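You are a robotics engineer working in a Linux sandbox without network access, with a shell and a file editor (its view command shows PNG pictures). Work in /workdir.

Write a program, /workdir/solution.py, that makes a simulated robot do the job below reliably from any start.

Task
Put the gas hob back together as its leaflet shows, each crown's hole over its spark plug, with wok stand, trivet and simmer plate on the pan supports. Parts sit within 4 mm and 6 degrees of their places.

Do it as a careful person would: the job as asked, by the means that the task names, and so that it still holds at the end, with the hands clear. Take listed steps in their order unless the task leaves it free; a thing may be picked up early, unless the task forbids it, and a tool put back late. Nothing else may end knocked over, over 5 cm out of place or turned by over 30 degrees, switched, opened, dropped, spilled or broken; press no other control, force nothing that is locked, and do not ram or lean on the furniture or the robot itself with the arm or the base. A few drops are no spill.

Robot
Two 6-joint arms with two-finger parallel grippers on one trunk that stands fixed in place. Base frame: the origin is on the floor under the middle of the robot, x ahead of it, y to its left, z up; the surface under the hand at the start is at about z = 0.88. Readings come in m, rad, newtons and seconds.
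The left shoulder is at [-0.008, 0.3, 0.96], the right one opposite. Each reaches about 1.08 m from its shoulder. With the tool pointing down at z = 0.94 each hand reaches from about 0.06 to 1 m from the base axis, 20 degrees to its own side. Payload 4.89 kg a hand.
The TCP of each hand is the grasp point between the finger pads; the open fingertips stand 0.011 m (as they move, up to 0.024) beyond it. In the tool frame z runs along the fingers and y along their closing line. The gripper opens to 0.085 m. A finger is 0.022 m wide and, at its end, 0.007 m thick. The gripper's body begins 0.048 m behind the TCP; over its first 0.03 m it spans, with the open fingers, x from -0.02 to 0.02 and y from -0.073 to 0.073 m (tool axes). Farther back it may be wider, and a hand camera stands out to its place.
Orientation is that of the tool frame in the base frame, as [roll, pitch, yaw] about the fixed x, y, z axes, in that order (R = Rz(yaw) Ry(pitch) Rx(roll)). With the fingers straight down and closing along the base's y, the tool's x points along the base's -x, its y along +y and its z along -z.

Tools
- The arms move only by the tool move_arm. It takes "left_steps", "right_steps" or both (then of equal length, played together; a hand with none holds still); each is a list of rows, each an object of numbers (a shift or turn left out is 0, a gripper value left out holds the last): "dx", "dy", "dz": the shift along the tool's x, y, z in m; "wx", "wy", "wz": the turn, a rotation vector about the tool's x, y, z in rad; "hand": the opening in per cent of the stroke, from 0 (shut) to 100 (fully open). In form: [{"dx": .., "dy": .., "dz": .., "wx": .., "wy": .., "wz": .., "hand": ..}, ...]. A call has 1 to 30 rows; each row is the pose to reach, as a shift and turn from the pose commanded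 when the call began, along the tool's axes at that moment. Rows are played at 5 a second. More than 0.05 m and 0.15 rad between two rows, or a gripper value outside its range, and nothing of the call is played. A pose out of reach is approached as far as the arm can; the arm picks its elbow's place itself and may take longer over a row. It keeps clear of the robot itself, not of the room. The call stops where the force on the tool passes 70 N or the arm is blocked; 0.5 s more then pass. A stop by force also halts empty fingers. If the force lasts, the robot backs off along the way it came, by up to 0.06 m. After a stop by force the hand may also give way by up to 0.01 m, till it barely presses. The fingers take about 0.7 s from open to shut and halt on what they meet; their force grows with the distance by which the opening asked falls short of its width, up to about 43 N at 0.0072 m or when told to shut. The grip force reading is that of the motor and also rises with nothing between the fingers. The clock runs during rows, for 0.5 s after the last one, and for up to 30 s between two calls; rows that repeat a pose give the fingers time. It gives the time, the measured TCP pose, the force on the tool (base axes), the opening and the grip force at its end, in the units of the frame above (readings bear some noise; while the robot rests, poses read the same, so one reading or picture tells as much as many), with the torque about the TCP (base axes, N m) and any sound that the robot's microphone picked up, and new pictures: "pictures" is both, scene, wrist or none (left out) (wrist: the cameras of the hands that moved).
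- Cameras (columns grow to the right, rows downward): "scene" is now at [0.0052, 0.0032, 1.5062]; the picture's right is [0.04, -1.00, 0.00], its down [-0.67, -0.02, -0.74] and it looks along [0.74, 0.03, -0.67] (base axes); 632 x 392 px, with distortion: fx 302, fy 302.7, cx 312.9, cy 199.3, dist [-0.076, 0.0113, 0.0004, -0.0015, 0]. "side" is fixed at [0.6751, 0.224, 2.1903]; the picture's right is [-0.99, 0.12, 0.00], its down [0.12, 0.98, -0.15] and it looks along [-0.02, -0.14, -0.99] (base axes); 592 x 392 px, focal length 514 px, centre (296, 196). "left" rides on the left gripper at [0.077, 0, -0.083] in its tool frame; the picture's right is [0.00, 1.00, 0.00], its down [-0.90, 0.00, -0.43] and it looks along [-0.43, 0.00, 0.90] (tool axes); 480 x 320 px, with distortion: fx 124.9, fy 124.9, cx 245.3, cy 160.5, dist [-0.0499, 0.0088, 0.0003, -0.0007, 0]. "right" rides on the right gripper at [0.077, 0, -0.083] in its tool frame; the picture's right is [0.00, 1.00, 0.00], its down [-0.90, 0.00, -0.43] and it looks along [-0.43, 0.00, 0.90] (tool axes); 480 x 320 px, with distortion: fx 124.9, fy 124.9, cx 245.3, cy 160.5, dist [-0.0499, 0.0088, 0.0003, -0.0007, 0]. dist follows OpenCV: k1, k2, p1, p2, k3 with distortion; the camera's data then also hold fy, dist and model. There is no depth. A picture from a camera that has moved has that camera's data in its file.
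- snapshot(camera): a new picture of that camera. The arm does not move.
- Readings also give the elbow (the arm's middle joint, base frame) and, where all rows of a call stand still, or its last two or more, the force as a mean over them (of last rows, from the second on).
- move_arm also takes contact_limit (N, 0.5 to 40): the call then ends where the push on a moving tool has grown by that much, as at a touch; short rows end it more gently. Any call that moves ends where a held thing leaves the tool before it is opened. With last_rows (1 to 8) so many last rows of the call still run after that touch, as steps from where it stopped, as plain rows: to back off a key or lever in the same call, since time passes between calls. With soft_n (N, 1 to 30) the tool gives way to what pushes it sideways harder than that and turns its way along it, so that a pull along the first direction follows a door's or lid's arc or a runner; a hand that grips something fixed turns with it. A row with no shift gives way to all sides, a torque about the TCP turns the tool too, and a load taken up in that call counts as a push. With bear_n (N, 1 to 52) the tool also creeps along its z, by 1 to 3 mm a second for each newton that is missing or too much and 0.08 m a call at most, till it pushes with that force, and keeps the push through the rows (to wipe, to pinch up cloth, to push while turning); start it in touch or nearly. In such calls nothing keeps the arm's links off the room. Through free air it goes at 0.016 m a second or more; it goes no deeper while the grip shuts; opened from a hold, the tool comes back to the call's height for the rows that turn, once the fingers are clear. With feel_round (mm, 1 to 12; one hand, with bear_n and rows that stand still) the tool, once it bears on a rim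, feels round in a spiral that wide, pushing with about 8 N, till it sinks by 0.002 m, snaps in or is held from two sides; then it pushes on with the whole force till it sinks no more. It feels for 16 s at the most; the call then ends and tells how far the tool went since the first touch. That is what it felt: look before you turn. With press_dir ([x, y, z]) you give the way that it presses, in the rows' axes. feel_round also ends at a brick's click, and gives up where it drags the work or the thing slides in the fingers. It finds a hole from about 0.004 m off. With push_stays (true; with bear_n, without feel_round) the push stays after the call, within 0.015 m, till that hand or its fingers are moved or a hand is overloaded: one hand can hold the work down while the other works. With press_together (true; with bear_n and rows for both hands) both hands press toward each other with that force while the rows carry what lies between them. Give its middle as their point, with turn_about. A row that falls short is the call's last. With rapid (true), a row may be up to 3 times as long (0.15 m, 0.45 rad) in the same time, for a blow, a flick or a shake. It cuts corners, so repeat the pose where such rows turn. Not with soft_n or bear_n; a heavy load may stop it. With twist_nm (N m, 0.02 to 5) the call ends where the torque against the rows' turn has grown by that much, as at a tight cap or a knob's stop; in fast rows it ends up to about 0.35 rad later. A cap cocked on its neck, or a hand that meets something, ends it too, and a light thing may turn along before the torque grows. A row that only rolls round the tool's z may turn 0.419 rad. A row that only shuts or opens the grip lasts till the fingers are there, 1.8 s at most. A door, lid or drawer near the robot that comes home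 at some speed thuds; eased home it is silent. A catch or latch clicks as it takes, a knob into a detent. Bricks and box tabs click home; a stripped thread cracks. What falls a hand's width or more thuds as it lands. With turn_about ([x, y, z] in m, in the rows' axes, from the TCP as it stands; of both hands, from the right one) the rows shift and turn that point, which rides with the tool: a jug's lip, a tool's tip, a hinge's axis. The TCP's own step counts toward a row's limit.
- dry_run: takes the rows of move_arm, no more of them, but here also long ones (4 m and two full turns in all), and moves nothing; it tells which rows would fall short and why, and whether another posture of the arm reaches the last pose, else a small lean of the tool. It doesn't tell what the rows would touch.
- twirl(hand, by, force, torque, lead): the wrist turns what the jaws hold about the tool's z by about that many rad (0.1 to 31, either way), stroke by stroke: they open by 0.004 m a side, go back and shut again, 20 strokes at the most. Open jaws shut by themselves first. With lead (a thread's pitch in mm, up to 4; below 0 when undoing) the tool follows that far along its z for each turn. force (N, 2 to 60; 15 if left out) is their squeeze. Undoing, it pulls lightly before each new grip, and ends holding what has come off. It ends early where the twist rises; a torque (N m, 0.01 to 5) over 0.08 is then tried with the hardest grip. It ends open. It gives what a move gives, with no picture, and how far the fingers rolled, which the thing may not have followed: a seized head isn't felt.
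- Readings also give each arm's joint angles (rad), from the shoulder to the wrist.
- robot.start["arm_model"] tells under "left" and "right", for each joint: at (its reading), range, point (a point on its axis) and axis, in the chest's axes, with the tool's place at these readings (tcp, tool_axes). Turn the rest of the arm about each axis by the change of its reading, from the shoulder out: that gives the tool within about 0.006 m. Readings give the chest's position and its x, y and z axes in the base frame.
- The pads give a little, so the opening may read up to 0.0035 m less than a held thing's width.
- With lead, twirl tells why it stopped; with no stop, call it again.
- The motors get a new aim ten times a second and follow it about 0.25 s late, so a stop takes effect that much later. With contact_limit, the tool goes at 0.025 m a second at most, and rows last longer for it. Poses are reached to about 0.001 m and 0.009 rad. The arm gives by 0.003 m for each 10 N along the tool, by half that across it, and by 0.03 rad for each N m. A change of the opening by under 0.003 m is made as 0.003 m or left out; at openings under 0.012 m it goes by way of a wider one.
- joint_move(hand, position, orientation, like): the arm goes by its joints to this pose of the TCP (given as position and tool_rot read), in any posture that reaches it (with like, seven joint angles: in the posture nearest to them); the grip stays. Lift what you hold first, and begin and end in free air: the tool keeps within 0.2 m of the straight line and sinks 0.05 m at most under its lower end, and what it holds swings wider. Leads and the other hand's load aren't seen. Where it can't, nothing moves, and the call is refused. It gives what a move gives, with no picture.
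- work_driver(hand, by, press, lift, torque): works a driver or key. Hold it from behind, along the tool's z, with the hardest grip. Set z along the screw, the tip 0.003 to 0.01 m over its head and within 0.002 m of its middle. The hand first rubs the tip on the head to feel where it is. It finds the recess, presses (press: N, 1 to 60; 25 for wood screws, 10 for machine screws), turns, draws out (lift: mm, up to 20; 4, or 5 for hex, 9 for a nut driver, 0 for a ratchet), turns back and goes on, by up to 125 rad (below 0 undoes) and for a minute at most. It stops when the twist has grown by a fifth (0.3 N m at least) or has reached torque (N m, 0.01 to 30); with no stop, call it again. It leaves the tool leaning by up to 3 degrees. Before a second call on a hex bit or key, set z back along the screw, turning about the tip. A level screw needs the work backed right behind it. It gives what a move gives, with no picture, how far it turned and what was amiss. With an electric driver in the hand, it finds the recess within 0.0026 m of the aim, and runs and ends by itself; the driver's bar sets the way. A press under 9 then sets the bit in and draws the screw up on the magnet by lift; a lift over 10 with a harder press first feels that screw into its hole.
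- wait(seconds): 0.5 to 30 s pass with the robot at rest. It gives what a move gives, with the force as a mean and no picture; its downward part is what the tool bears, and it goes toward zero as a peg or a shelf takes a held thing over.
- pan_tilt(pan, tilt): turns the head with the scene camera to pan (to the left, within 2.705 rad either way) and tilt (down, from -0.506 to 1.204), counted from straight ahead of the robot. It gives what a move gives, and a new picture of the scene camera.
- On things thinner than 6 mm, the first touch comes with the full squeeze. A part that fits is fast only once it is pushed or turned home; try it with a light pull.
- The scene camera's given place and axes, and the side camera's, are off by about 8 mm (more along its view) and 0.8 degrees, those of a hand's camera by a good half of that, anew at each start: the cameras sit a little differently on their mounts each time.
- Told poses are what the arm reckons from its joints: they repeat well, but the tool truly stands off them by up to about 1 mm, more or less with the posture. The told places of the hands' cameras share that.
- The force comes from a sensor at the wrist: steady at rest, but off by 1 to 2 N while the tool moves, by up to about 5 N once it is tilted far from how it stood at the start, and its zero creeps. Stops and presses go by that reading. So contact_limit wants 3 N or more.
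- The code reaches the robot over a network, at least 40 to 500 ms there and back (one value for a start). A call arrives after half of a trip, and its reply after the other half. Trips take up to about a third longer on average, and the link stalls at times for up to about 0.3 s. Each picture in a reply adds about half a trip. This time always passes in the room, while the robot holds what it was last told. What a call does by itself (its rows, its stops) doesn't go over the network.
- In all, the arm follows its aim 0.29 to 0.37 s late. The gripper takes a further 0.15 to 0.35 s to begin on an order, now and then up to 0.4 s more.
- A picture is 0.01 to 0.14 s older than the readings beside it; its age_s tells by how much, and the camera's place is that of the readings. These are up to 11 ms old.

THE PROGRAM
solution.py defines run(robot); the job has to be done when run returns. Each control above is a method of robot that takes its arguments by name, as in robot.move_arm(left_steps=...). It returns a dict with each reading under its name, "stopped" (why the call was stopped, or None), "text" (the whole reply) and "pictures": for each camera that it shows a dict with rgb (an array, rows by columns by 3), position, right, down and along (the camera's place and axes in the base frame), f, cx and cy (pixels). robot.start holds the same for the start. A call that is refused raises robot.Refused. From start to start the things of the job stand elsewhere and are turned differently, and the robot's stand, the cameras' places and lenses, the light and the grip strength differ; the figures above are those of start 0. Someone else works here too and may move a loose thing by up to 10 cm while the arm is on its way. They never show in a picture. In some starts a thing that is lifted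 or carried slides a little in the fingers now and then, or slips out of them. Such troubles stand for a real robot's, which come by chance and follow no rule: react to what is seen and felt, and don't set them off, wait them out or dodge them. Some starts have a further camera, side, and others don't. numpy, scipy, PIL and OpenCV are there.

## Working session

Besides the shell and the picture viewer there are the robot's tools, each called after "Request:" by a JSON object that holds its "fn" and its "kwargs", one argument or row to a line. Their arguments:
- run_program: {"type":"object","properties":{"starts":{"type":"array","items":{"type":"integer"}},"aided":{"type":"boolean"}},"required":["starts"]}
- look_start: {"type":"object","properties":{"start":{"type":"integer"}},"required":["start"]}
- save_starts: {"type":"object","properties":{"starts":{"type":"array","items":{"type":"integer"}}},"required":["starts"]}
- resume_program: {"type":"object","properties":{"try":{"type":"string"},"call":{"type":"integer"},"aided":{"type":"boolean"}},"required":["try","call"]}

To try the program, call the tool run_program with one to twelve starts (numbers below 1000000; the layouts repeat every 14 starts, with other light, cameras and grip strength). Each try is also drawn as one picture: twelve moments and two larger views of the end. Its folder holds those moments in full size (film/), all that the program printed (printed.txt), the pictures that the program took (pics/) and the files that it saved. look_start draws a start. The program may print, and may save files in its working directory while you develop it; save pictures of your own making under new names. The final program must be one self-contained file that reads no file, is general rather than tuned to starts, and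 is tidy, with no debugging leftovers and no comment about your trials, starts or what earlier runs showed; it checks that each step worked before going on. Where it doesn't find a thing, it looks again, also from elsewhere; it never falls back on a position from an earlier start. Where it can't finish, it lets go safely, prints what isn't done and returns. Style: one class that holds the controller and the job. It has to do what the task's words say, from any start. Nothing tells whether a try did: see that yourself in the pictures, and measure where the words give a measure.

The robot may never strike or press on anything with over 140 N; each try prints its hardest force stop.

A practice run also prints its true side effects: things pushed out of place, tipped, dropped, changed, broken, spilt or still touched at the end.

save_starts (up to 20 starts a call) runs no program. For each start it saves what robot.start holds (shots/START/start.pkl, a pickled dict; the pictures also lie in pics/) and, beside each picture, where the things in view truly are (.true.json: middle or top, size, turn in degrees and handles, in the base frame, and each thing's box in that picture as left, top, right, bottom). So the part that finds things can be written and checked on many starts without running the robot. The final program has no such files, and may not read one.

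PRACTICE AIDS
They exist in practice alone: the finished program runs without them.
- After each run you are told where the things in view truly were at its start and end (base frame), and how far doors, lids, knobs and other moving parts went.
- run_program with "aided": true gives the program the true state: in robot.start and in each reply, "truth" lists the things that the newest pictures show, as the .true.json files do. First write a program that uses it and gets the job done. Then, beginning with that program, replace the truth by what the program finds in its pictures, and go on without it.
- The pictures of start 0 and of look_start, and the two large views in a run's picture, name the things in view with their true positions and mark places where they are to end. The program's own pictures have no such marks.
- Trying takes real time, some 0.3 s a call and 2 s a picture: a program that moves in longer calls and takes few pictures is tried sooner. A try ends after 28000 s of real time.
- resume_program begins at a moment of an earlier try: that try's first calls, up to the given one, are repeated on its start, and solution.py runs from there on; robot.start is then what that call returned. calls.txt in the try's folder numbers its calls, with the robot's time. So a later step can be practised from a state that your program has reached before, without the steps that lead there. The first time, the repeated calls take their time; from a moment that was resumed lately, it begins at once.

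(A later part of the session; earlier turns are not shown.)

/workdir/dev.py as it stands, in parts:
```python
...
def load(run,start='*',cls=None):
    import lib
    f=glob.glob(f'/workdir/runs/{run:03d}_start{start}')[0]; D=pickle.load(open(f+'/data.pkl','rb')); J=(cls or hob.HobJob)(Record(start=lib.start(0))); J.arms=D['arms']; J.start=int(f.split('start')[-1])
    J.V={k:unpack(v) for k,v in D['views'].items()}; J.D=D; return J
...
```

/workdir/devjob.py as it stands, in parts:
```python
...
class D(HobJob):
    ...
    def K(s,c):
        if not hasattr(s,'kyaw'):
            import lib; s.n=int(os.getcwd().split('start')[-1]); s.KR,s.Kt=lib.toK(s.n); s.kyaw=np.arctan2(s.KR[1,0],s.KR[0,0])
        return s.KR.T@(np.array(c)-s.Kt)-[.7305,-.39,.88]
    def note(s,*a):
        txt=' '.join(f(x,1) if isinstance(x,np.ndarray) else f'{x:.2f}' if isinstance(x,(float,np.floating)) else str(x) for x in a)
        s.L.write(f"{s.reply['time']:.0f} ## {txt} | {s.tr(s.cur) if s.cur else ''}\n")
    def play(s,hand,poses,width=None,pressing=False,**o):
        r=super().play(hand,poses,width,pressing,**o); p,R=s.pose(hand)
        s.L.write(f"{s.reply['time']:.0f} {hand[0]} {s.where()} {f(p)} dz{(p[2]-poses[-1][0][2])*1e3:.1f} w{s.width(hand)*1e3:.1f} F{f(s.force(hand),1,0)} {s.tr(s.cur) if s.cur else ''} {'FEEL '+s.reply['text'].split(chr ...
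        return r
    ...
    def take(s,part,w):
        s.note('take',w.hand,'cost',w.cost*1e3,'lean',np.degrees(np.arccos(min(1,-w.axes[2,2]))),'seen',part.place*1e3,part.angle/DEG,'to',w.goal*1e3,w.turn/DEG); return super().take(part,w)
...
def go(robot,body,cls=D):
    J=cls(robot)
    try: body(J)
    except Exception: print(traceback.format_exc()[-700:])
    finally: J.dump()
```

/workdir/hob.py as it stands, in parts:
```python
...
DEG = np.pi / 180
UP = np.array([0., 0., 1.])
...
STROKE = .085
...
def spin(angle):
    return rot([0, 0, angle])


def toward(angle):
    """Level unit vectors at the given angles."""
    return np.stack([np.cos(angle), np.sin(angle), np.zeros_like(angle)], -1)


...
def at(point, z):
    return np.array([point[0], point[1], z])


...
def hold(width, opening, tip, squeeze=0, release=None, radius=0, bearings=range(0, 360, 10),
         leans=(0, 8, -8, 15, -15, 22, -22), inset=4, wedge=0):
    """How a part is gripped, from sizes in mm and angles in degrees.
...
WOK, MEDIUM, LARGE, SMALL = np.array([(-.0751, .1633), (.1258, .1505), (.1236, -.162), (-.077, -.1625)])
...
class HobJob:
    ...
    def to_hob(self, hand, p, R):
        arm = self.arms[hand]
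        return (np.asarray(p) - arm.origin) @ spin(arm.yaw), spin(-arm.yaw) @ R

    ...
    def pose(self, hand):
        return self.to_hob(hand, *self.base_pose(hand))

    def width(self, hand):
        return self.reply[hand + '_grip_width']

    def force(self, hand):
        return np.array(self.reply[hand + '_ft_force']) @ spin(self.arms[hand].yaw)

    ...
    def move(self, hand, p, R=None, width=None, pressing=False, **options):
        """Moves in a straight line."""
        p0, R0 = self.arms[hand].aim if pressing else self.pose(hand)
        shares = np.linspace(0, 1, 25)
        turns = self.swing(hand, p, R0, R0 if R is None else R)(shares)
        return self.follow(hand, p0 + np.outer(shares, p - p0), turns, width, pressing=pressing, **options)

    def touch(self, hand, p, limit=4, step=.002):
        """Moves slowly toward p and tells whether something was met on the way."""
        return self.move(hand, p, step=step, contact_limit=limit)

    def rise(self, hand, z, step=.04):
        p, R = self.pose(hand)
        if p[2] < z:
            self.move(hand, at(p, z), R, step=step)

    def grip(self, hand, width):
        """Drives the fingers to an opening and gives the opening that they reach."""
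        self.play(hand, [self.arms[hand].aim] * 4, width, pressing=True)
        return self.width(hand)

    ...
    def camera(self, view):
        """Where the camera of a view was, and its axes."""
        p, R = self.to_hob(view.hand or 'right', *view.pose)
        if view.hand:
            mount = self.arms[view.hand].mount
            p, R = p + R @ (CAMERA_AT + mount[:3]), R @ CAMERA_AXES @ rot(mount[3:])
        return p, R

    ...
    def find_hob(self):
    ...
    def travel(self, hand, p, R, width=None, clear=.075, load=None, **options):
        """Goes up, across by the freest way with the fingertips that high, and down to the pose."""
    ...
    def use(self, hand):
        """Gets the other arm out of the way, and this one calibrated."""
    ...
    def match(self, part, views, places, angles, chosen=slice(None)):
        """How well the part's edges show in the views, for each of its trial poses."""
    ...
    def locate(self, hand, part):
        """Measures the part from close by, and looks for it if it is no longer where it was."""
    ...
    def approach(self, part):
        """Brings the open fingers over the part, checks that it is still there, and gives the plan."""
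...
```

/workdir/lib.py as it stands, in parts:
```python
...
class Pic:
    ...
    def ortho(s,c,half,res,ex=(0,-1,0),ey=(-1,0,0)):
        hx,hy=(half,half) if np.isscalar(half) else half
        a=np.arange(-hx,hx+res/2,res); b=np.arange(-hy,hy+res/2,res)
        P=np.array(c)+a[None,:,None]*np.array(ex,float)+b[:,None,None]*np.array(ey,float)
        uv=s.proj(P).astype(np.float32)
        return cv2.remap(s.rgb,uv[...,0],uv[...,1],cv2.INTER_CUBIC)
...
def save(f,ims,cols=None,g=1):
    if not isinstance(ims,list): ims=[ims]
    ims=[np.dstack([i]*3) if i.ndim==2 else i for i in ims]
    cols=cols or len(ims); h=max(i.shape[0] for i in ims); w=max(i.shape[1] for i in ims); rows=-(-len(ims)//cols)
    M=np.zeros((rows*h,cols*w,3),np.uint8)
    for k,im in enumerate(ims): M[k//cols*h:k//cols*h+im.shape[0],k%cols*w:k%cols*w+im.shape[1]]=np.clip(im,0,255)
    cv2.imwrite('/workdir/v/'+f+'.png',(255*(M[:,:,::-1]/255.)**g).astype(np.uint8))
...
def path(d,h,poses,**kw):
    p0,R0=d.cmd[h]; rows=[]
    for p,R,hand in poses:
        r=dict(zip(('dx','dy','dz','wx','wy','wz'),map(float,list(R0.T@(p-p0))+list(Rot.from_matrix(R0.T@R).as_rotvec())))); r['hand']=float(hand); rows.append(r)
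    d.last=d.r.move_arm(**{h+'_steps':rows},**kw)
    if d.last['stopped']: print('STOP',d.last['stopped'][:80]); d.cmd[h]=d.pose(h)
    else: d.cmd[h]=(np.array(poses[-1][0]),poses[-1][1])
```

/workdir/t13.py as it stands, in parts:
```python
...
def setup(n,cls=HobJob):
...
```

```bash
cd /workdir && cat >> devjob.py <<'E'
def quick(J,hand):
    "skip the survey: places from the saved truth"
    import t13
    J.find_hob(); J.K([0,0,0]); O=t13.setup(J.n); J.heights=O.heights
    for k,P in J.parts.items(): P.place,P.angle=O.parts[k].place,O.parts[k].angle
    J.use(hand)
E
cat > solution.py <<'E'
import sys,os; sys.path.insert(0,'/workdir')
from devjob import *
def small(J):
    quick(J,'right'); h='right'; P=J.parts['small crown']; J.cur=P.name; w=J.approach(P); J.take(P,w)
    p,R=P.goal+spin(w.turn)@w.offset,spin(w.turn)@w.axes; J.travel(h,p+.02*UP,R,pictures='wrist')
    def st(tag): J.note(tag,(J.pose(h)[0]-p)*1e3,J.force(h))
    for dx,dy in [(0,0),(0,1),(0,2),(0,3),(1,1.5),(2,1.5),(-1,1.5),(-2,1.5),(0,-1)]:
        q=p+np.array([dx,dy,0])/1e3; J.move(h,q+.012*UP,R,step=.01); J.touch(h,q-.003*UP); st('probe')
        J.move(h,at(J.pose(h)[0],p[2]+.012),R,step=.01)
    for mode in ('own','feel2'):
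      for dx,dy in [(2,0),(-2,0),(0,-1.5),(1.5,3.5)]:
        q=p+np.array([dx,dy,0])/1e3; J.move(h,q+.012*UP,R,step=.01); J.touch(h,q-.003*UP); st(mode+' touch'); c=J.pose(h)[0]
        if mode=='feel2': J.play(h,[J.pose(h)]*3,bear_n=4,feel_round=3,press_dir=(-R[2]).tolist()); st('felt'); J.note(J.reply['text'].split('\n')[-1][:150])
        else:
            for r in(.0012,.0024,.0036):
                z=J.pose(h)[0][2]
                J.play(h,[(at(c+r*toward(a),z),R) for a in np.linspace(0,2*np.pi,13)]+[(at(c,z),R)],bear_n=3,press_dir=(-R[2]).tolist()); st(f'circle{r}')
                if J.pose(h)[0][2]<p[2]+.002: break
        J.move(h,at(J.pose(h)[0],p[2]+.016),R,step=.01)
def wedge(J):
    quick(J,'left'); h='left'; P=J.parts['large crown']; J.cur=P.name
    def st(tag): J.note(tag,J.pose(h)[0]*1e3,J.width(h)*1e3,J.force(h))
    for beta,pushes,rel in((10,(.019,.023,.027),'sq'),(16,(.019,.023,.027),'sq'),(10,(.019,.023,.027,.031),'sq2'),(22,(.019,.023,.027),'sq2'),(10,(.015,.019,.023),'sq2')):
        J.locate(h,P); H=hold(85,85,17.4-13*np.tan(beta*DEG)-1,85,bearings=(-90,),leans=(beta,),inset=13); _,o,R=H.poses[0]; p=P.place+o
        J.travel(h,p+.02*UP,R,STROKE,pictures='wrist'); J.move(h,p+.006*UP,R); J.note('beta',beta,p*1e3)
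        for d in pushes: J.move(h,p-d*UP,R,step=.004,pressing=True); st(f'push{d}')
        z=J.pose(h)[0][2]; J.move(h,at(p,z+.02),R,step=.006,pressing=True); st('lift')
        try:
            J.touch(h,at(p,z-.005)); st('down'); q=J.pose(h)[0]
            if rel=='sq': J.grip(h,.078); st('squeezed'); J.move(h,q+.02*UP,R,step=.004)
            else: J.move(h,q+.002*UP,R,.080,step=.004); st('squeezed'); J.move(h,q+.02*UP,R,step=.004)
        except RuntimeError as e: J.note(str(e)[:50])
        st('free'); J.rise(h,.06)
def run(robot): go(robot,small if os.getcwd().endswith('t0') else wedge)
E
```

```text
(no output)
```

Request:
{"fn": "run_program", "kwargs": {
  "starts": [0,2],
  "aided": true
}}

```text
start 0: the program ran to its end; ended at 227 s after 88 calls; force stops 0; side effects: crown small is still touched; picture: runs/036_start0/film.png
truly, at the start (base frame, m): medium burner crown middle [0.909, 0.172, 0.889], turned 86.0 degrees; medium burner cap middle [0.809, -0.062, 0.882], turned -90.0 degrees; wok burner crown middle [0.665, 0.255, 0.891], turned -98.0 degrees; wok centre cap middle [0.613, 0.06, 0.882], turned -90.0 degrees; wok burner ring middle [0.615, -0.028, 0.883], turned -90.0 degrees; large burner crown middle [0.795, 0.094, 0.889], turned -153.0 degrees; large burner cap middle [0.738, -0.013, 0.882], turned -90.0 degrees; small burner crown middle [0.536, 0.148, 0.89], turned -10.0 degrees; small burner cap middle [0.839, -0.002, 0.882], turned -90.0 degrees; left pan support middle [1.031, -0.28, 1.077], turned -89.0 degrees; right pan support middle [1.031, -0.56, 1.078], turned -90.0 degrees; wok stand middle [0.4, 0.252, 0.901], turned -77.0 degrees; brass trivet middle [0.454, 0.015, 0.888], turned -93.0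 degrees; simmer plate middle [0.364, 0.103, 0.89], turned 133.0 degrees
truly, at the end (base frame, m): medium burner crown middle [0.909, 0.172, 0.889], turned 86.0 degrees; medium burner cap middle [0.809, -0.062, 0.882], turned -90.0 degrees; wok burner crown middle [0.665, 0.255, 0.891], turned -98.0 degrees; wok centre cap middle [0.613, 0.06, 0.882], turned -90.0 degrees; wok burner ring middle [0.615, -0.028, 0.883], turned -90.0 degrees; large burner crown middle [0.795, 0.094, 0.889], turned -153.0 degrees; large burner cap middle [0.738, -0.013, 0.882], turned -90.0 degrees; small burner crown middle [0.655, -0.552, 0.897], turned -17.0 degrees; small burner cap middle [0.839, -0.002, 0.882], turned -90.0 degrees; left pan support middle [1.031, -0.28, 1.077], turned -89.0 degrees; right pan support middle [1.031, -0.56, 1.078], turned -90.0 degrees; wok stand middle [0.4, 0.252, 0.901], turned -77.0 degrees; brass trivet middle [0.454, 0.015, 0.888], turned -93.0 degrees; simmer plate middle [0.364, 0.103, 0.89], turned 133.0 degrees; large burner knob middle [0.533, -0.57, 0.896], turned to 0.0 degrees (shut 0.0, open 270.0); small burner knob middle [0.533, -0.51, 0.896], turned to 0.0 degrees (shut 0.0, open 270.0)
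truly, parts that move: medium burner knob turns from 0 (shut) to 270 (open) degrees: 0 at the start, 0 to 0 on the way, 0 at the end; wok burner knob turns from 0 (shut) to 270 (open) degrees: 0 at the start, 0 to 0 on the way, 0 at the end; large burner knob turns from 0 (shut) to 270 (open) degrees: 0 at the start, 0 to 0 on the way, 0 at the end; small burner knob turns from 0 (shut) to 270 (open) degrees: 0 at the start, 0 to 0 on the way, 0 at the end

start 2: the program ran to its end; ended at 160 s after 67 calls; force stops 0; side effects: none; picture: runs/036_start2/film.png
truly, at the start (base frame, m): medium burner crown middle [0.91, 0.338, 0.889], turned -175.0 degrees; medium burner cap middle [0.827, 0.098, 0.882], turned -94.0 degrees; wok burner crown middle [0.65, 0.443, 0.891], turned -89.0 degrees; wok centre cap middle [0.54, 0.42, 0.882], turned 8.0 degrees; wok burner ring middle [0.615, 0.122, 0.883], turned -90.0 degrees; large burner crown middle [0.795, 0.243, 0.889], turned -153.0 degrees; large burner cap middle [0.738, 0.137, 0.882], turned -90.0 degrees; small burner crown middle [0.546, 0.322, 0.89], turned -12.0 degrees; small burner cap middle [0.938, 0.244, 0.882], turned -148.0 degrees; left pan support middle [1.031, -0.13, 1.077], turned -89.0 degrees; right pan support middle [1.031, -0.411, 1.078], turned -90.0 degrees; wok stand middle [0.346, 0.406, 0.901], turned -80.0 degrees; brass trivet middle [0.47, 0.172, 0.888], turned -106.0 degrees; simmer plate middle [0.347, 0.233, 0.89], turned 135.0 degrees; soap bar middle [0.66, 0.293, 0.893], turned -36.0 degrees; medium burner knob middle [0.533, -0.24, 0.896], turned to 0.0 degrees (shut 0.0, open 270.0)
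truly, at the end (base frame, m): medium burner crown middle [0.91, 0.338, 0.889], turned -175.0 degrees; medium burner cap middle [0.827, 0.098, 0.882], turned -94.0 degrees; wok burner crown middle [0.65, 0.443, 0.891], turned -89.0 degrees; wok centre cap middle [0.54, 0.42, 0.882], turned 8.0 degrees; wok burner ring middle [0.615, 0.122, 0.883], turned -90.0 degrees; large burner crown middle [0.803, 0.239, 0.889], turned -145.0 degrees; large burner cap middle [0.738, 0.137, 0.882], turned -90.0 degrees; small burner crown middle [0.546, 0.322, 0.89], turned -12.0 degrees; small burner cap middle [0.938, 0.244, 0.882], turned -148.0 degrees; left pan support middle [1.031, -0.13, 1.077], turned -89.0 degrees; right pan support middle [1.031, -0.411, 1.078], turned -90.0 degrees; wok stand middle [0.346, 0.406, 0.901], turned -80.0 degrees; brass trivet middle [0.47, 0.172, 0.888], turned -106.0 degrees; simmer plate middle [0.347, 0.233, 0.89], turned 135.0 degrees; steel wool scourer middle [0.787, 0.342, 0.896]; soap bar middle [0.66, 0.293, 0.893], turned -36.0 degrees
truly, parts that move: medium burner knob turns from 0 (shut) to 270 (open) degrees: 0 at the start, 0 to 0 on the way, 0 at the end; large burner knob turns from 0 (shut) to 270 (open) degrees: 0 at the start, 0 to 0 on the way, 0 at the end; small burner knob turns from 0 (shut) to 270 (open) degrees: 0 at the start, 0 to 0 on the way, 0 at the end; wok burner knob turns from 0 (shut) to 270 (open) degrees: 0 at the start, 0 to 0 on the way, 0 at the end
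```

```bash
cd /workdir && grep '##' runs/036_start0/log.txt | cut -c1-190; echo; grep '##' runs/036_start2/log.txt | cut -c1-120
```

```text
41 ## cal right 8 0.11 (-0.1 1.5 0.3) 0.13 | 
49 ## take right cost 0.01 lean 0.00 seen (-194.5 538.0 0.0) 349.50 to (-77.0 -162.5 7.0) -5.10 | (-194.5 538.0 10.0) y-10 t0
65 ## probe (0.4 -0.1 14.4) (-0.6 0.4 0.3) | (-77.5 -165.0 27.0) y-16 t1
69 ## probe (0.5 0.5 14.4) (0.0 0.1 0.9) | (-77.5 -164.0 27.0) y-16 t1
73 ## probe (-0.2 1.3 14.5) (-0.3 1.2 1.8) | (-77.5 -163.0 27.0) y-16 t0
78 ## probe (-0.0 3.1 5.2) (-0.1 0.5 0.6) | (-77.5 -162.0 17.0) y-15 t0
82 ## probe (1.5 1.9 5.2) (0.1 1.0 0.9) | (-76.5 -163.0 17.0) y-16 t0
86 ## probe (2.1 1.8 5.2) (-0.5 1.0 0.9) | (-75.5 -163.0 17.0) y-15 t0
91 ## probe (-0.2 1.7 8.2) (1.0 -0.1 -0.6) | (-77.5 -163.0 20.0) y-16 t0
95 ## probe (-0.6 2.0 7.0) (0.0 0.8 -0.3) | (-77.5 -163.0 19.0) y-15 t0
99 ## probe (0.3 0.7 10.7) (0.7 3.6 -0.6) | (-77.5 -164.0 23.0) y-15 t2
103 ## own touch (1.3 0.2 10.7) (-0.3 1.4 0.9) | (-75.5 -164.0 23.0) y-15 t7
107 ## circle0.0012 (1.7 0.2 10.7) (-1.1 3.8 3.9) | (-75.5 -164.0 23.0) y-15 t7
111 ## circle0.0024 (1.7 0.6 7.9) (1.9 6.2 1.5) | (-75.5 -163.0 20.0) y-15 t9
114 ## circle0.0036 (1.3 -0.3 8.1) (1.0 3.3 1.8) | (-76.5 -163.0 20.0) y-14 t11
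119 ## own touch (-1.1 0.0 8.2) (-0.1 0.7 0.4) | (-78.5 -163.0 20.0) y-14 t11
122 ## circle0.0012 (-0.8 0.0 8.1) (4.0 -2.4 2.4) | (-78.5 -163.0 20.0) y-13 t11
126 ## circle0.0024 (-0.8 0.1 8.0) (5.3 -0.2 1.9) | (-78.5 -163.0 20.0) y-14 t10
130 ## circle0.0036 (-0.9 0.2 7.9) (6.7 1.0 2.4) | (-78.5 -163.0 20.0) y-14 t10
134 ## own touch (-0.2 -0.3 8.3) (1.0 -0.1 1.2) | (-77.5 -163.0 20.0) y-13 t10
138 ## circle0.0012 (-0.5 -0.4 8.1) (2.5 3.2 2.4) | (-77.5 -163.0 20.0) y-14 t10
142 ## circle0.0024 (-0.2 -0.3 8.0) (1.3 2.5 2.5) | (-77.5 -163.0 20.0) y-13 t10
145 ## circle0.0036 (-0.2 -0.4 8.2) (1.0 2.7 2.8) | (-77.5 -163.0 20.0) y-14 t11
149 ## own touch (0.7 2.4 14.4) (-0.8 -0.9 1.3) | (-76.5 -161.0 26.0) y-13 t10
153 ## circle0.0012 (0.9 3.1 14.7) (0.5 -1.0 3.5) | (-76.5 -160.0 27.0) y-13 t11
156 ## circle0.0024 (0.7 1.6 14.4) (0.4 -1.7 3.2) | (-76.5 -161.0 26.0) y-13 t10
160 ## circle0.0036 (1.2 2.9 14.7) (-0.8 0.0 2.8) | (-76.5 -160.0 27.0) y-14 t9
164 ## feel2 touch (1.5 0.6 7.8) (-0.6 0.3 0.6) | (-75.5 -162.0 20.0) y-13 t9
182 ## felt (1.1 2.2 7.1) (-1.0 -0.4 4.2) | (-75.5 -162.0 18.0) y-13 t3
182 ## head pan, tilt: [0.035, 0.735] | (-75.5 -162.0 18.0) y-13 t3
186 ## feel2 touch (-0.5 0.8 8.0) (3.8 3.7 0.6) | (-77.5 -163.0 19.0) y-14 t5
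204 ## felt (-0.7 3.9 7.2) (10.2 -0.9 -0.3) | (-77.5 -161.0 18.0) y-14 t2
204 ## head pan, tilt: [0.035, 0.735] | (-77.5 -161.0 18.0) y-14 t2
208 ## feel2 touch (0.2 -1.6 16.7) (-0.5 0.2 1.2) | (-77.5 -166.0 27.0) y-15 t5
213 ## felt (0.5 1.0 8.1) (-0.8 0.6 0.1) | (-76.5 -163.0 19.0) y-14 t5
213 ## stopped in row 3 (right hand): it sank and bears again, or is held from two sides; the commanded pose is now the measured one | (-76.5 -163.0 19.0) y-14 t5
218 ## feel2 touch (1.4 3.4 8.1) (0.1 -0.3 0.7) | (-76.5 -161.0 19.0) y-15 t4
226 ## felt (-3.7 5.3 12.9) (-19.1 5.7 11.0) | (-75.5 -161.0 20.0) y-15 t9
226 ## stopped in row 3 (right hand): the held thing left the tool; the commanded pose is now the measured one | (-75.5 -161.0 20.0) y-15 t9
227 ## real 283.21 | (-75.5 -162.0 17.0) y-17 t0

38 ## cal left 7 0.10 (1.4 0.7 0.9) 0.20 | 
50 ## beta 10 (60.6 483.0 26.4) | (64.5 483.0 9.0) y-153 t0
52 ## push0.019 (61.3 483.0 26.4) 86.40 (-3.5 1.6 34.3) | (64.5 483.0 9.0) y-153 t0
54 ## push0.023 (61.3 483.0 26.1) 86.80 (-5.0 1.9 40.3) | (64.5 483.0 9.0) y-153 t0
55 ## push0.027 (61.3 483.0 25.9) 86.80 (-6.5 2.1 47.6) | (64.5 483.0 9.0) y-153 t0
58 ## lift (61.1 483.0 45.9) 86.80 (0.3 -0.3 -1.5) | (63.5 483.0 29.0) y-153 t0
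61 ## down (60.4 482.8 25.6) 86.80 (0.7 -0.4 1.2) | (63.5 483.0 9.0) y-153 t0
63 ## squeezed (60.2 483.2 29.3) 79.60 (0.2 -0.2 0.7) | (64.5 479.0 11.0) y-153 t8
65 ## free (60.7 483.3 44.9) 79.60 (0.7 -0.2 -0.5) | (65.5 480.0 9.0) y-153 t0
73 ## beta 16 (61.1 479.5 25.9) | (65.5 480.0 9.0) y-153 t0
76 ## push0.019 (61.8 479.5 26.1) 86.80 (-5.8 1.3 35.3) | (65.5 480.0 9.0) y-153 t0
77 ## push0.023 (61.8 479.4 25.9) 86.80 (-7.2 1.6 41.5) | (65.5 480.0 9.0) y-153 t0
79 ## push0.027 (61.8 479.4 25.7) 86.80 (-8.7 2.1 48.9) | (65.5 480.0 9.0) y-153 t0
82 ## lift (62.0 479.8 45.6) 86.80 (0.6 -0.5 -1.2) | (65.5 480.0 29.0) y-153 t0
85 ## down (60.4 479.6 25.7) 86.80 (0.8 -0.5 1.3) | (63.5 480.0 9.0) y-153 t0
87 ## squeezed (60.8 479.3 28.9) 77.50 (1.0 0.1 1.7) | (66.5 474.0 13.0) y-153 t12
89 ## free (60.4 479.1 44.8) 77.50 (0.7 -0.6 -0.1) | (66.5 475.0 9.0) y-151 t0
97 ## beta 10 (62.8 475.2 26.4) | (66.5 475.0 9.0) y-151 t0
100 ## push0.019 (63.2 475.0 26.0) 86.40 (-6.1 1.6 34.5) | (66.5 475.0 9.0) y-151 t0
101 ## push0.023 (63.2 475.1 25.9) 86.80 (-7.3 1.9 40.6) | (66.5 475.0 9.0) y-151 t0
103 ## push0.027 (63.2 475.1 25.7) 86.80 (-5.8 3.1 47.8) | (66.5 475.0 9.0) y-151 t0
104 ## push0.031 (63.2 475.1 25.5) 86.80 (-7.7 3.5 54.8) | (66.5 475.0 9.0) y-151 t0
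107 ## lift (62.5 474.8 45.8) 85.10 (0.5 -0.4 -0.4) | (66.5 475.0 9.0) y-150 t0
110 ## down (62.6 475.1 26.8) 85.10 (0.5 -0.7 1.0) | (66.5 475.0 10.0) y-150 t4
112 ## squeezed (62.5 475.1 29.1) 80.40 (0.4 -0.1 0.7) | (67.5 472.0 11.0) y-150 t8
115 ## free (63.0 475.5 47.0) 80.40 (0.5 -0.2 -0.2) | (67.5 473.0 9.0) y-149 t0
123 ## beta 22 (62.5 472.7 25.1) | (67.5 473.0 9.0) y-149 t0
126 ## push0.019 (62.0 472.5 25.3) 86.80 (-5.3 0.5 35.2) | (67.5 473.0 9.0) y-149 t0
127 ## push0.023 (62.0 472.5 25.1) 86.80 (-6.1 0.9 41.7) | (67.5 473.0 9.0) y-149 t0
129 ## push0.027 (62.0 472.5 24.9) 86.80 (-7.6 1.0 48.5) | (67.5 473.0 9.0) y-149 t0
132 ## lift (61.8 472.6 45.1) 85.10 (0.4 -0.8 0.2) | (68.5 473.0 9.0) y-148 t0
135 ## down (62.2 472.7 26.9) 85.70 (-0.0 -0.7 1.3) | (68.5 473.0 9.0) y-148 t0
137 ## stopped in row 2 (left hand): the held thing left  | (71.5 474.0 10.0) y-148 t2
137 ## free (61.8 472.6 32.7) 80.40 (-0.3 -0.8 1.7) | (71.5 474.0 10.0) y-148 t2
145 ## beta 10 (68.0 473.2 26.4) | (71.5 473.0 9.0) y-148 t0
148 ## push0.015 (69.1 473.0 26.2) 86.40 (-4.3 1.1 27.0) | (71.5 473.0 9.0) y-148 t0
149 ## push0.019 (69.2 472.9 25.9) 86.80 (-5.7 1.0 32.9) | (71.5 473.0 9.0) y-148 t0
150 ## push0.023 (69.1 472.6 25.4) 86.80 (-7.8 1.3 40.4) | (71.5 473.0 9.0) y-148 t0
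153 ## lift (68.9 472.8 44.5) 86.80 (0.3 -0.3 -0.8) | (70.5 473.0 28.0) y-148 t0
156 ## down (68.0 473.6 25.6) 86.80 (0.7 -0.4 1.3) | (70.5 474.0 9.0) y-148 t0
158 ## stopped in row 2 (left hand): the held thing left  | (72.5 481.0 12.0) y-145 t12
158 ## free (68.7 473.7 27.3) 80.80 (0.2 -0.7 1.2) | (72.5 481.0 12.0) y-145 t12
160 ## real 189.11 | (72.5 479.0 9.0) y-145 t0
```

```bash
cd /workdir && awk '($1>=47&&$1<=65)' runs/036_start0/log.txt | grep -v '##' | cut -c1-130; cat > t11.py <<'E'
from dev import *
ims=[]
for r in (35,36):
    J=load(r,0)
    for k,v in J.V.items():
        if 'small crown' in k and 'put' in k:
            p,R=J.to_hob('right',*v.pose); print(k,p,np.degrees(np.arctan2(*R[1::-1,1])))
J=load(35,0)
for b in (SMALL,MEDIUM,LARGE,WOK):
    best=min((v for v in J.V.values() if v.hand and v.time<(170 if b is not WOK else 80)),key=lambda v:np.linalg.norm(J.camera(v)[0]-at(b,0)))
    print(J.camera(best)[0])
import glob; print(glob.glob('runs/0[01]*/*.pkl')[:400:12])
E
python t11.py
```

```text
49 r approach/travel (-194.3 537.6 59.2) dz-0.2 w57.3 F(-0 0 -0) (-194.5 538.0 10.0) y-10 t0 
50 r take (-194.2 537.6 44.5) dz0.1 w57.3 F(0 0 -0) (-194.5 538.0 10.0) y-10 t0 
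52 r take/touch (-195.2 538.5 30.3) dz-0.1 w57.3 F(0 0 -0) (-194.5 538.0 10.0) y-10 t0 
54 r take/grip (-195.3 538.6 30.6) dz0.2 w47.1 F(0 0 0) (-196.5 538.0 10.0) y-10 t0 
57 r take (-193.8 537.9 50.4) dz-0.2 w47.1 F(-0 0 -1) (-194.5 537.0 30.0) y-11 t1 
62 r travel (-74.0 -162.5 54.8) dz-2.8 w47.1 F(-0 -0 -0) (-74.5 -164.0 29.0) y-15 t0 
64 r  (-76.5 -162.5 52.0) dz2.4 w47.1 F(1 0 5) (-77.5 -165.0 27.0) y-16 t1 
65 r touch (-76.6 -162.6 52.0) dz17.4 w47.1 F(-1 0 0) (-77.5 -165.0 27.0) y-16 t1 TOUCH
029 small crown put [-0.0733 -0.1617  0.0676] 164.80923563735945
030 small crown recover/put [-0.1923  0.5389  0.0602] 169.85208761140922
037 small crown put [-0.0766 -0.1629  0.0656] 164.522756739794
[-0.0759  0.0849  0.1813]
[-0.078   0.1522  0.171 ]
[-0.0759  0.0849  0.1813]
[-0.155   0.238   0.1713]
['runs/015_start0/up.pkl', 'runs/017_start0/out0.025.pkl', 'runs/017_start0/yaw12.pkl', 'runs/008_start0/cap1_c.pkl', 'runs/008_start0/cap1_a.pkl', 'runs/003_start0/bwok_b.pkl', 'runs/003_start0/bmed_c.pkl', 'runs/006_start0/small_burner_cap_s0.pkl', 'runs/006_start0/wok_stand_s1.pkl', 'runs/009_start0/m_s1.pkl', 'runs/011_start0/p25.pkl', 'runs/007_start0/cap0_b.pkl', 'runs/007_start0/cap2_a.pkl', 'runs/010_start0/s_end.pkl', 'runs/004_start0/leaf1.pkl', 'runs/005_start0/ps05.pkl', 'runs/005_start0/ps03.pkl', 'runs/005_start0/ps12.pkl', 'runs/005_start0/cal01.pkl']
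```

```bash
cd /workdir && ls runs/003_start0/*.pkl | tr '\n' ' '; cat > t11.py <<'E'
from dev import *
import lib
ims=[]
for n,b in (('sm',SMALL),('me',MEDIUM),('la',LARGE),('wok',WOK)):
    fs=sorted(glob.glob(f'runs/003_start0/b{n}*.pkl'))
    for f in fs[:2]:
        P=lib.Pic(f); ims.append(P.ortho(at(b,.017)+[.7305,-.39,.88],.07,.0005))
save('a',[ims[i] for i in (0,2,4,6,1,3,5,7)],4,g=.5)
E
python t11.py
```

```text
runs/003_start0/blarge_a.pkl runs/003_start0/blarge_b.pkl runs/003_start0/blarge_c.pkl runs/003_start0/bmed_a.pkl runs/003_start0/bmed_b.pkl runs/003_start0/bmed_c.pkl runs/003_start0/bsmall_a.pkl runs/003_start0/bsmall_b.pkl runs/003_start0/bsmall_c.pkl runs/003_start0/bwok_a.pkl runs/003_start0/bwok_b.pkl runs/003_start0/bwok_c.pkl runs/003_start0/large_a.pkl runs/003_start0/large_b.pkl runs/003_start0/medium_a.pkl runs/003_start0/medium_b.pkl runs/003_start0/sc_a.pkl runs/003_start0/sc_b.pkl runs/003_start0/sc_c.pkl runs/003_start0/simmer_a.pkl runs/003_start0/simmer_b.pkl runs/003_start0/small_a.pkl runs/003_start0/small_b.pkl runs/003_start0/stand_a.pkl runs/003_start0/stand_b.pkl runs/003_start0/triv_a.pkl runs/003_start0/triv_b.pkl runs/003_start0/wok_a.pkl runs/003_start0/wok_b.pkl 
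```

View /workdir/v/a.png

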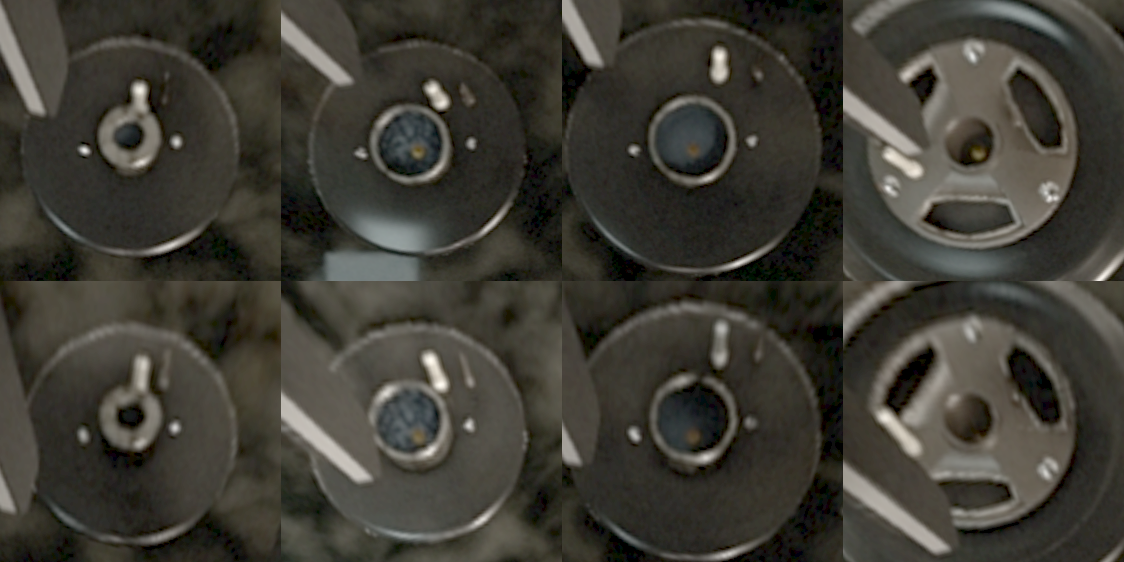

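```bash
cd /workdir
cat > t11.py <<'E'
from dev import *
J=load(35,0); ims=[]
for k,v in J.V.items():
    if ('cap' in k or 'ring' in k or 'small crown' in k or 'large crown' in k) and ('put' in k or 'check' in k) and 'recover' not in k: ims.append(v.rgb[20:250,120:370]); print(k,end='; ')
save('a',ims[1:],4,g=.5)
E
python t11.py
```

```text
029 small crown put; 033 large crown put; 034 large crown check/look_at; 037 small crown put; 038 small crown check/look_at; 048 medium cap put; 049 medium cap check/look_at; 052 wok ring put; 053 wok ring check/look_at; 056 wok cap put; 057 wok cap check/look_at; 060 small cap put; 061 small cap check/look_at; 
```

View /workdir/v/a.png

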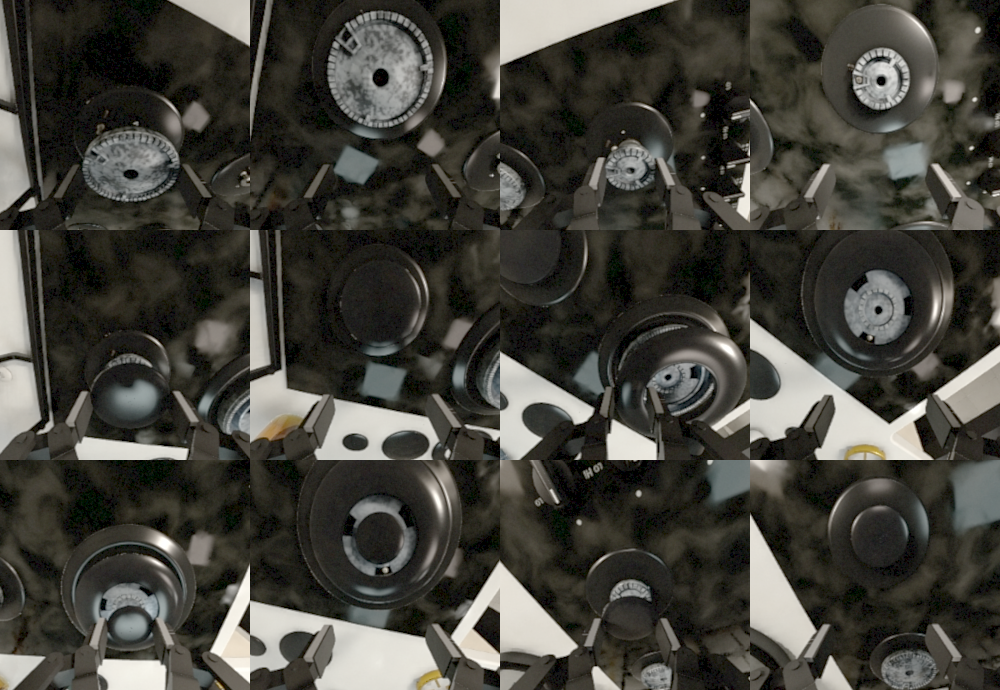

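```bash
cd /workdir && cat > slides.py <<'E'
import sys,re,glob,numpy as np
for f in sorted(glob.glob(f'runs/{sys.argv[1]}_start*/log.txt')):
    out=[]; last=None
    for l in open(f):
        if '## CARRY' in l: name=' '.join(l.split()[3:5])
        m=re.match(r'(\d+) (\w) (\S+) \((.*?)\) dz\S+ w(\S+) F\(.*?\) \((.*?)\) y(\S+) t(\d+)',l)
        if not m: continue
        d=np.array(m[4].split(),float)-np.array(m[6].split(),float); cur=(np.hypot(*d[:2]),d[2],int(m[8]))
        if m[3].endswith('take'): last=cur
        if 'put/travel' in m[3] and last: out.append(f'{m[1]}:{cur[0]-last[0]:.0f},{cur[1]-last[1]:.0f},{cur[2]}')
    print(f[5:-8],' '.join(out))
E
python slides.py 035
```

```text
035_start0 91:-0,0,0 171:0,0,1 199:0,0,0 237:1,0,0 275:1,-0,0 329:-0,-0,1 367:-0,-1,1 398:0,-0,0 447:-1,1,1 479:0,-0,0 515:-2,-0,0
035_start2 96:0,1,0 172:1,1,0 215:0,-1,0 259:0,-0,0 299:288,28,0 321:287,29,0 342:287,29,0 364:286,28,0 385:0,-0,0
```

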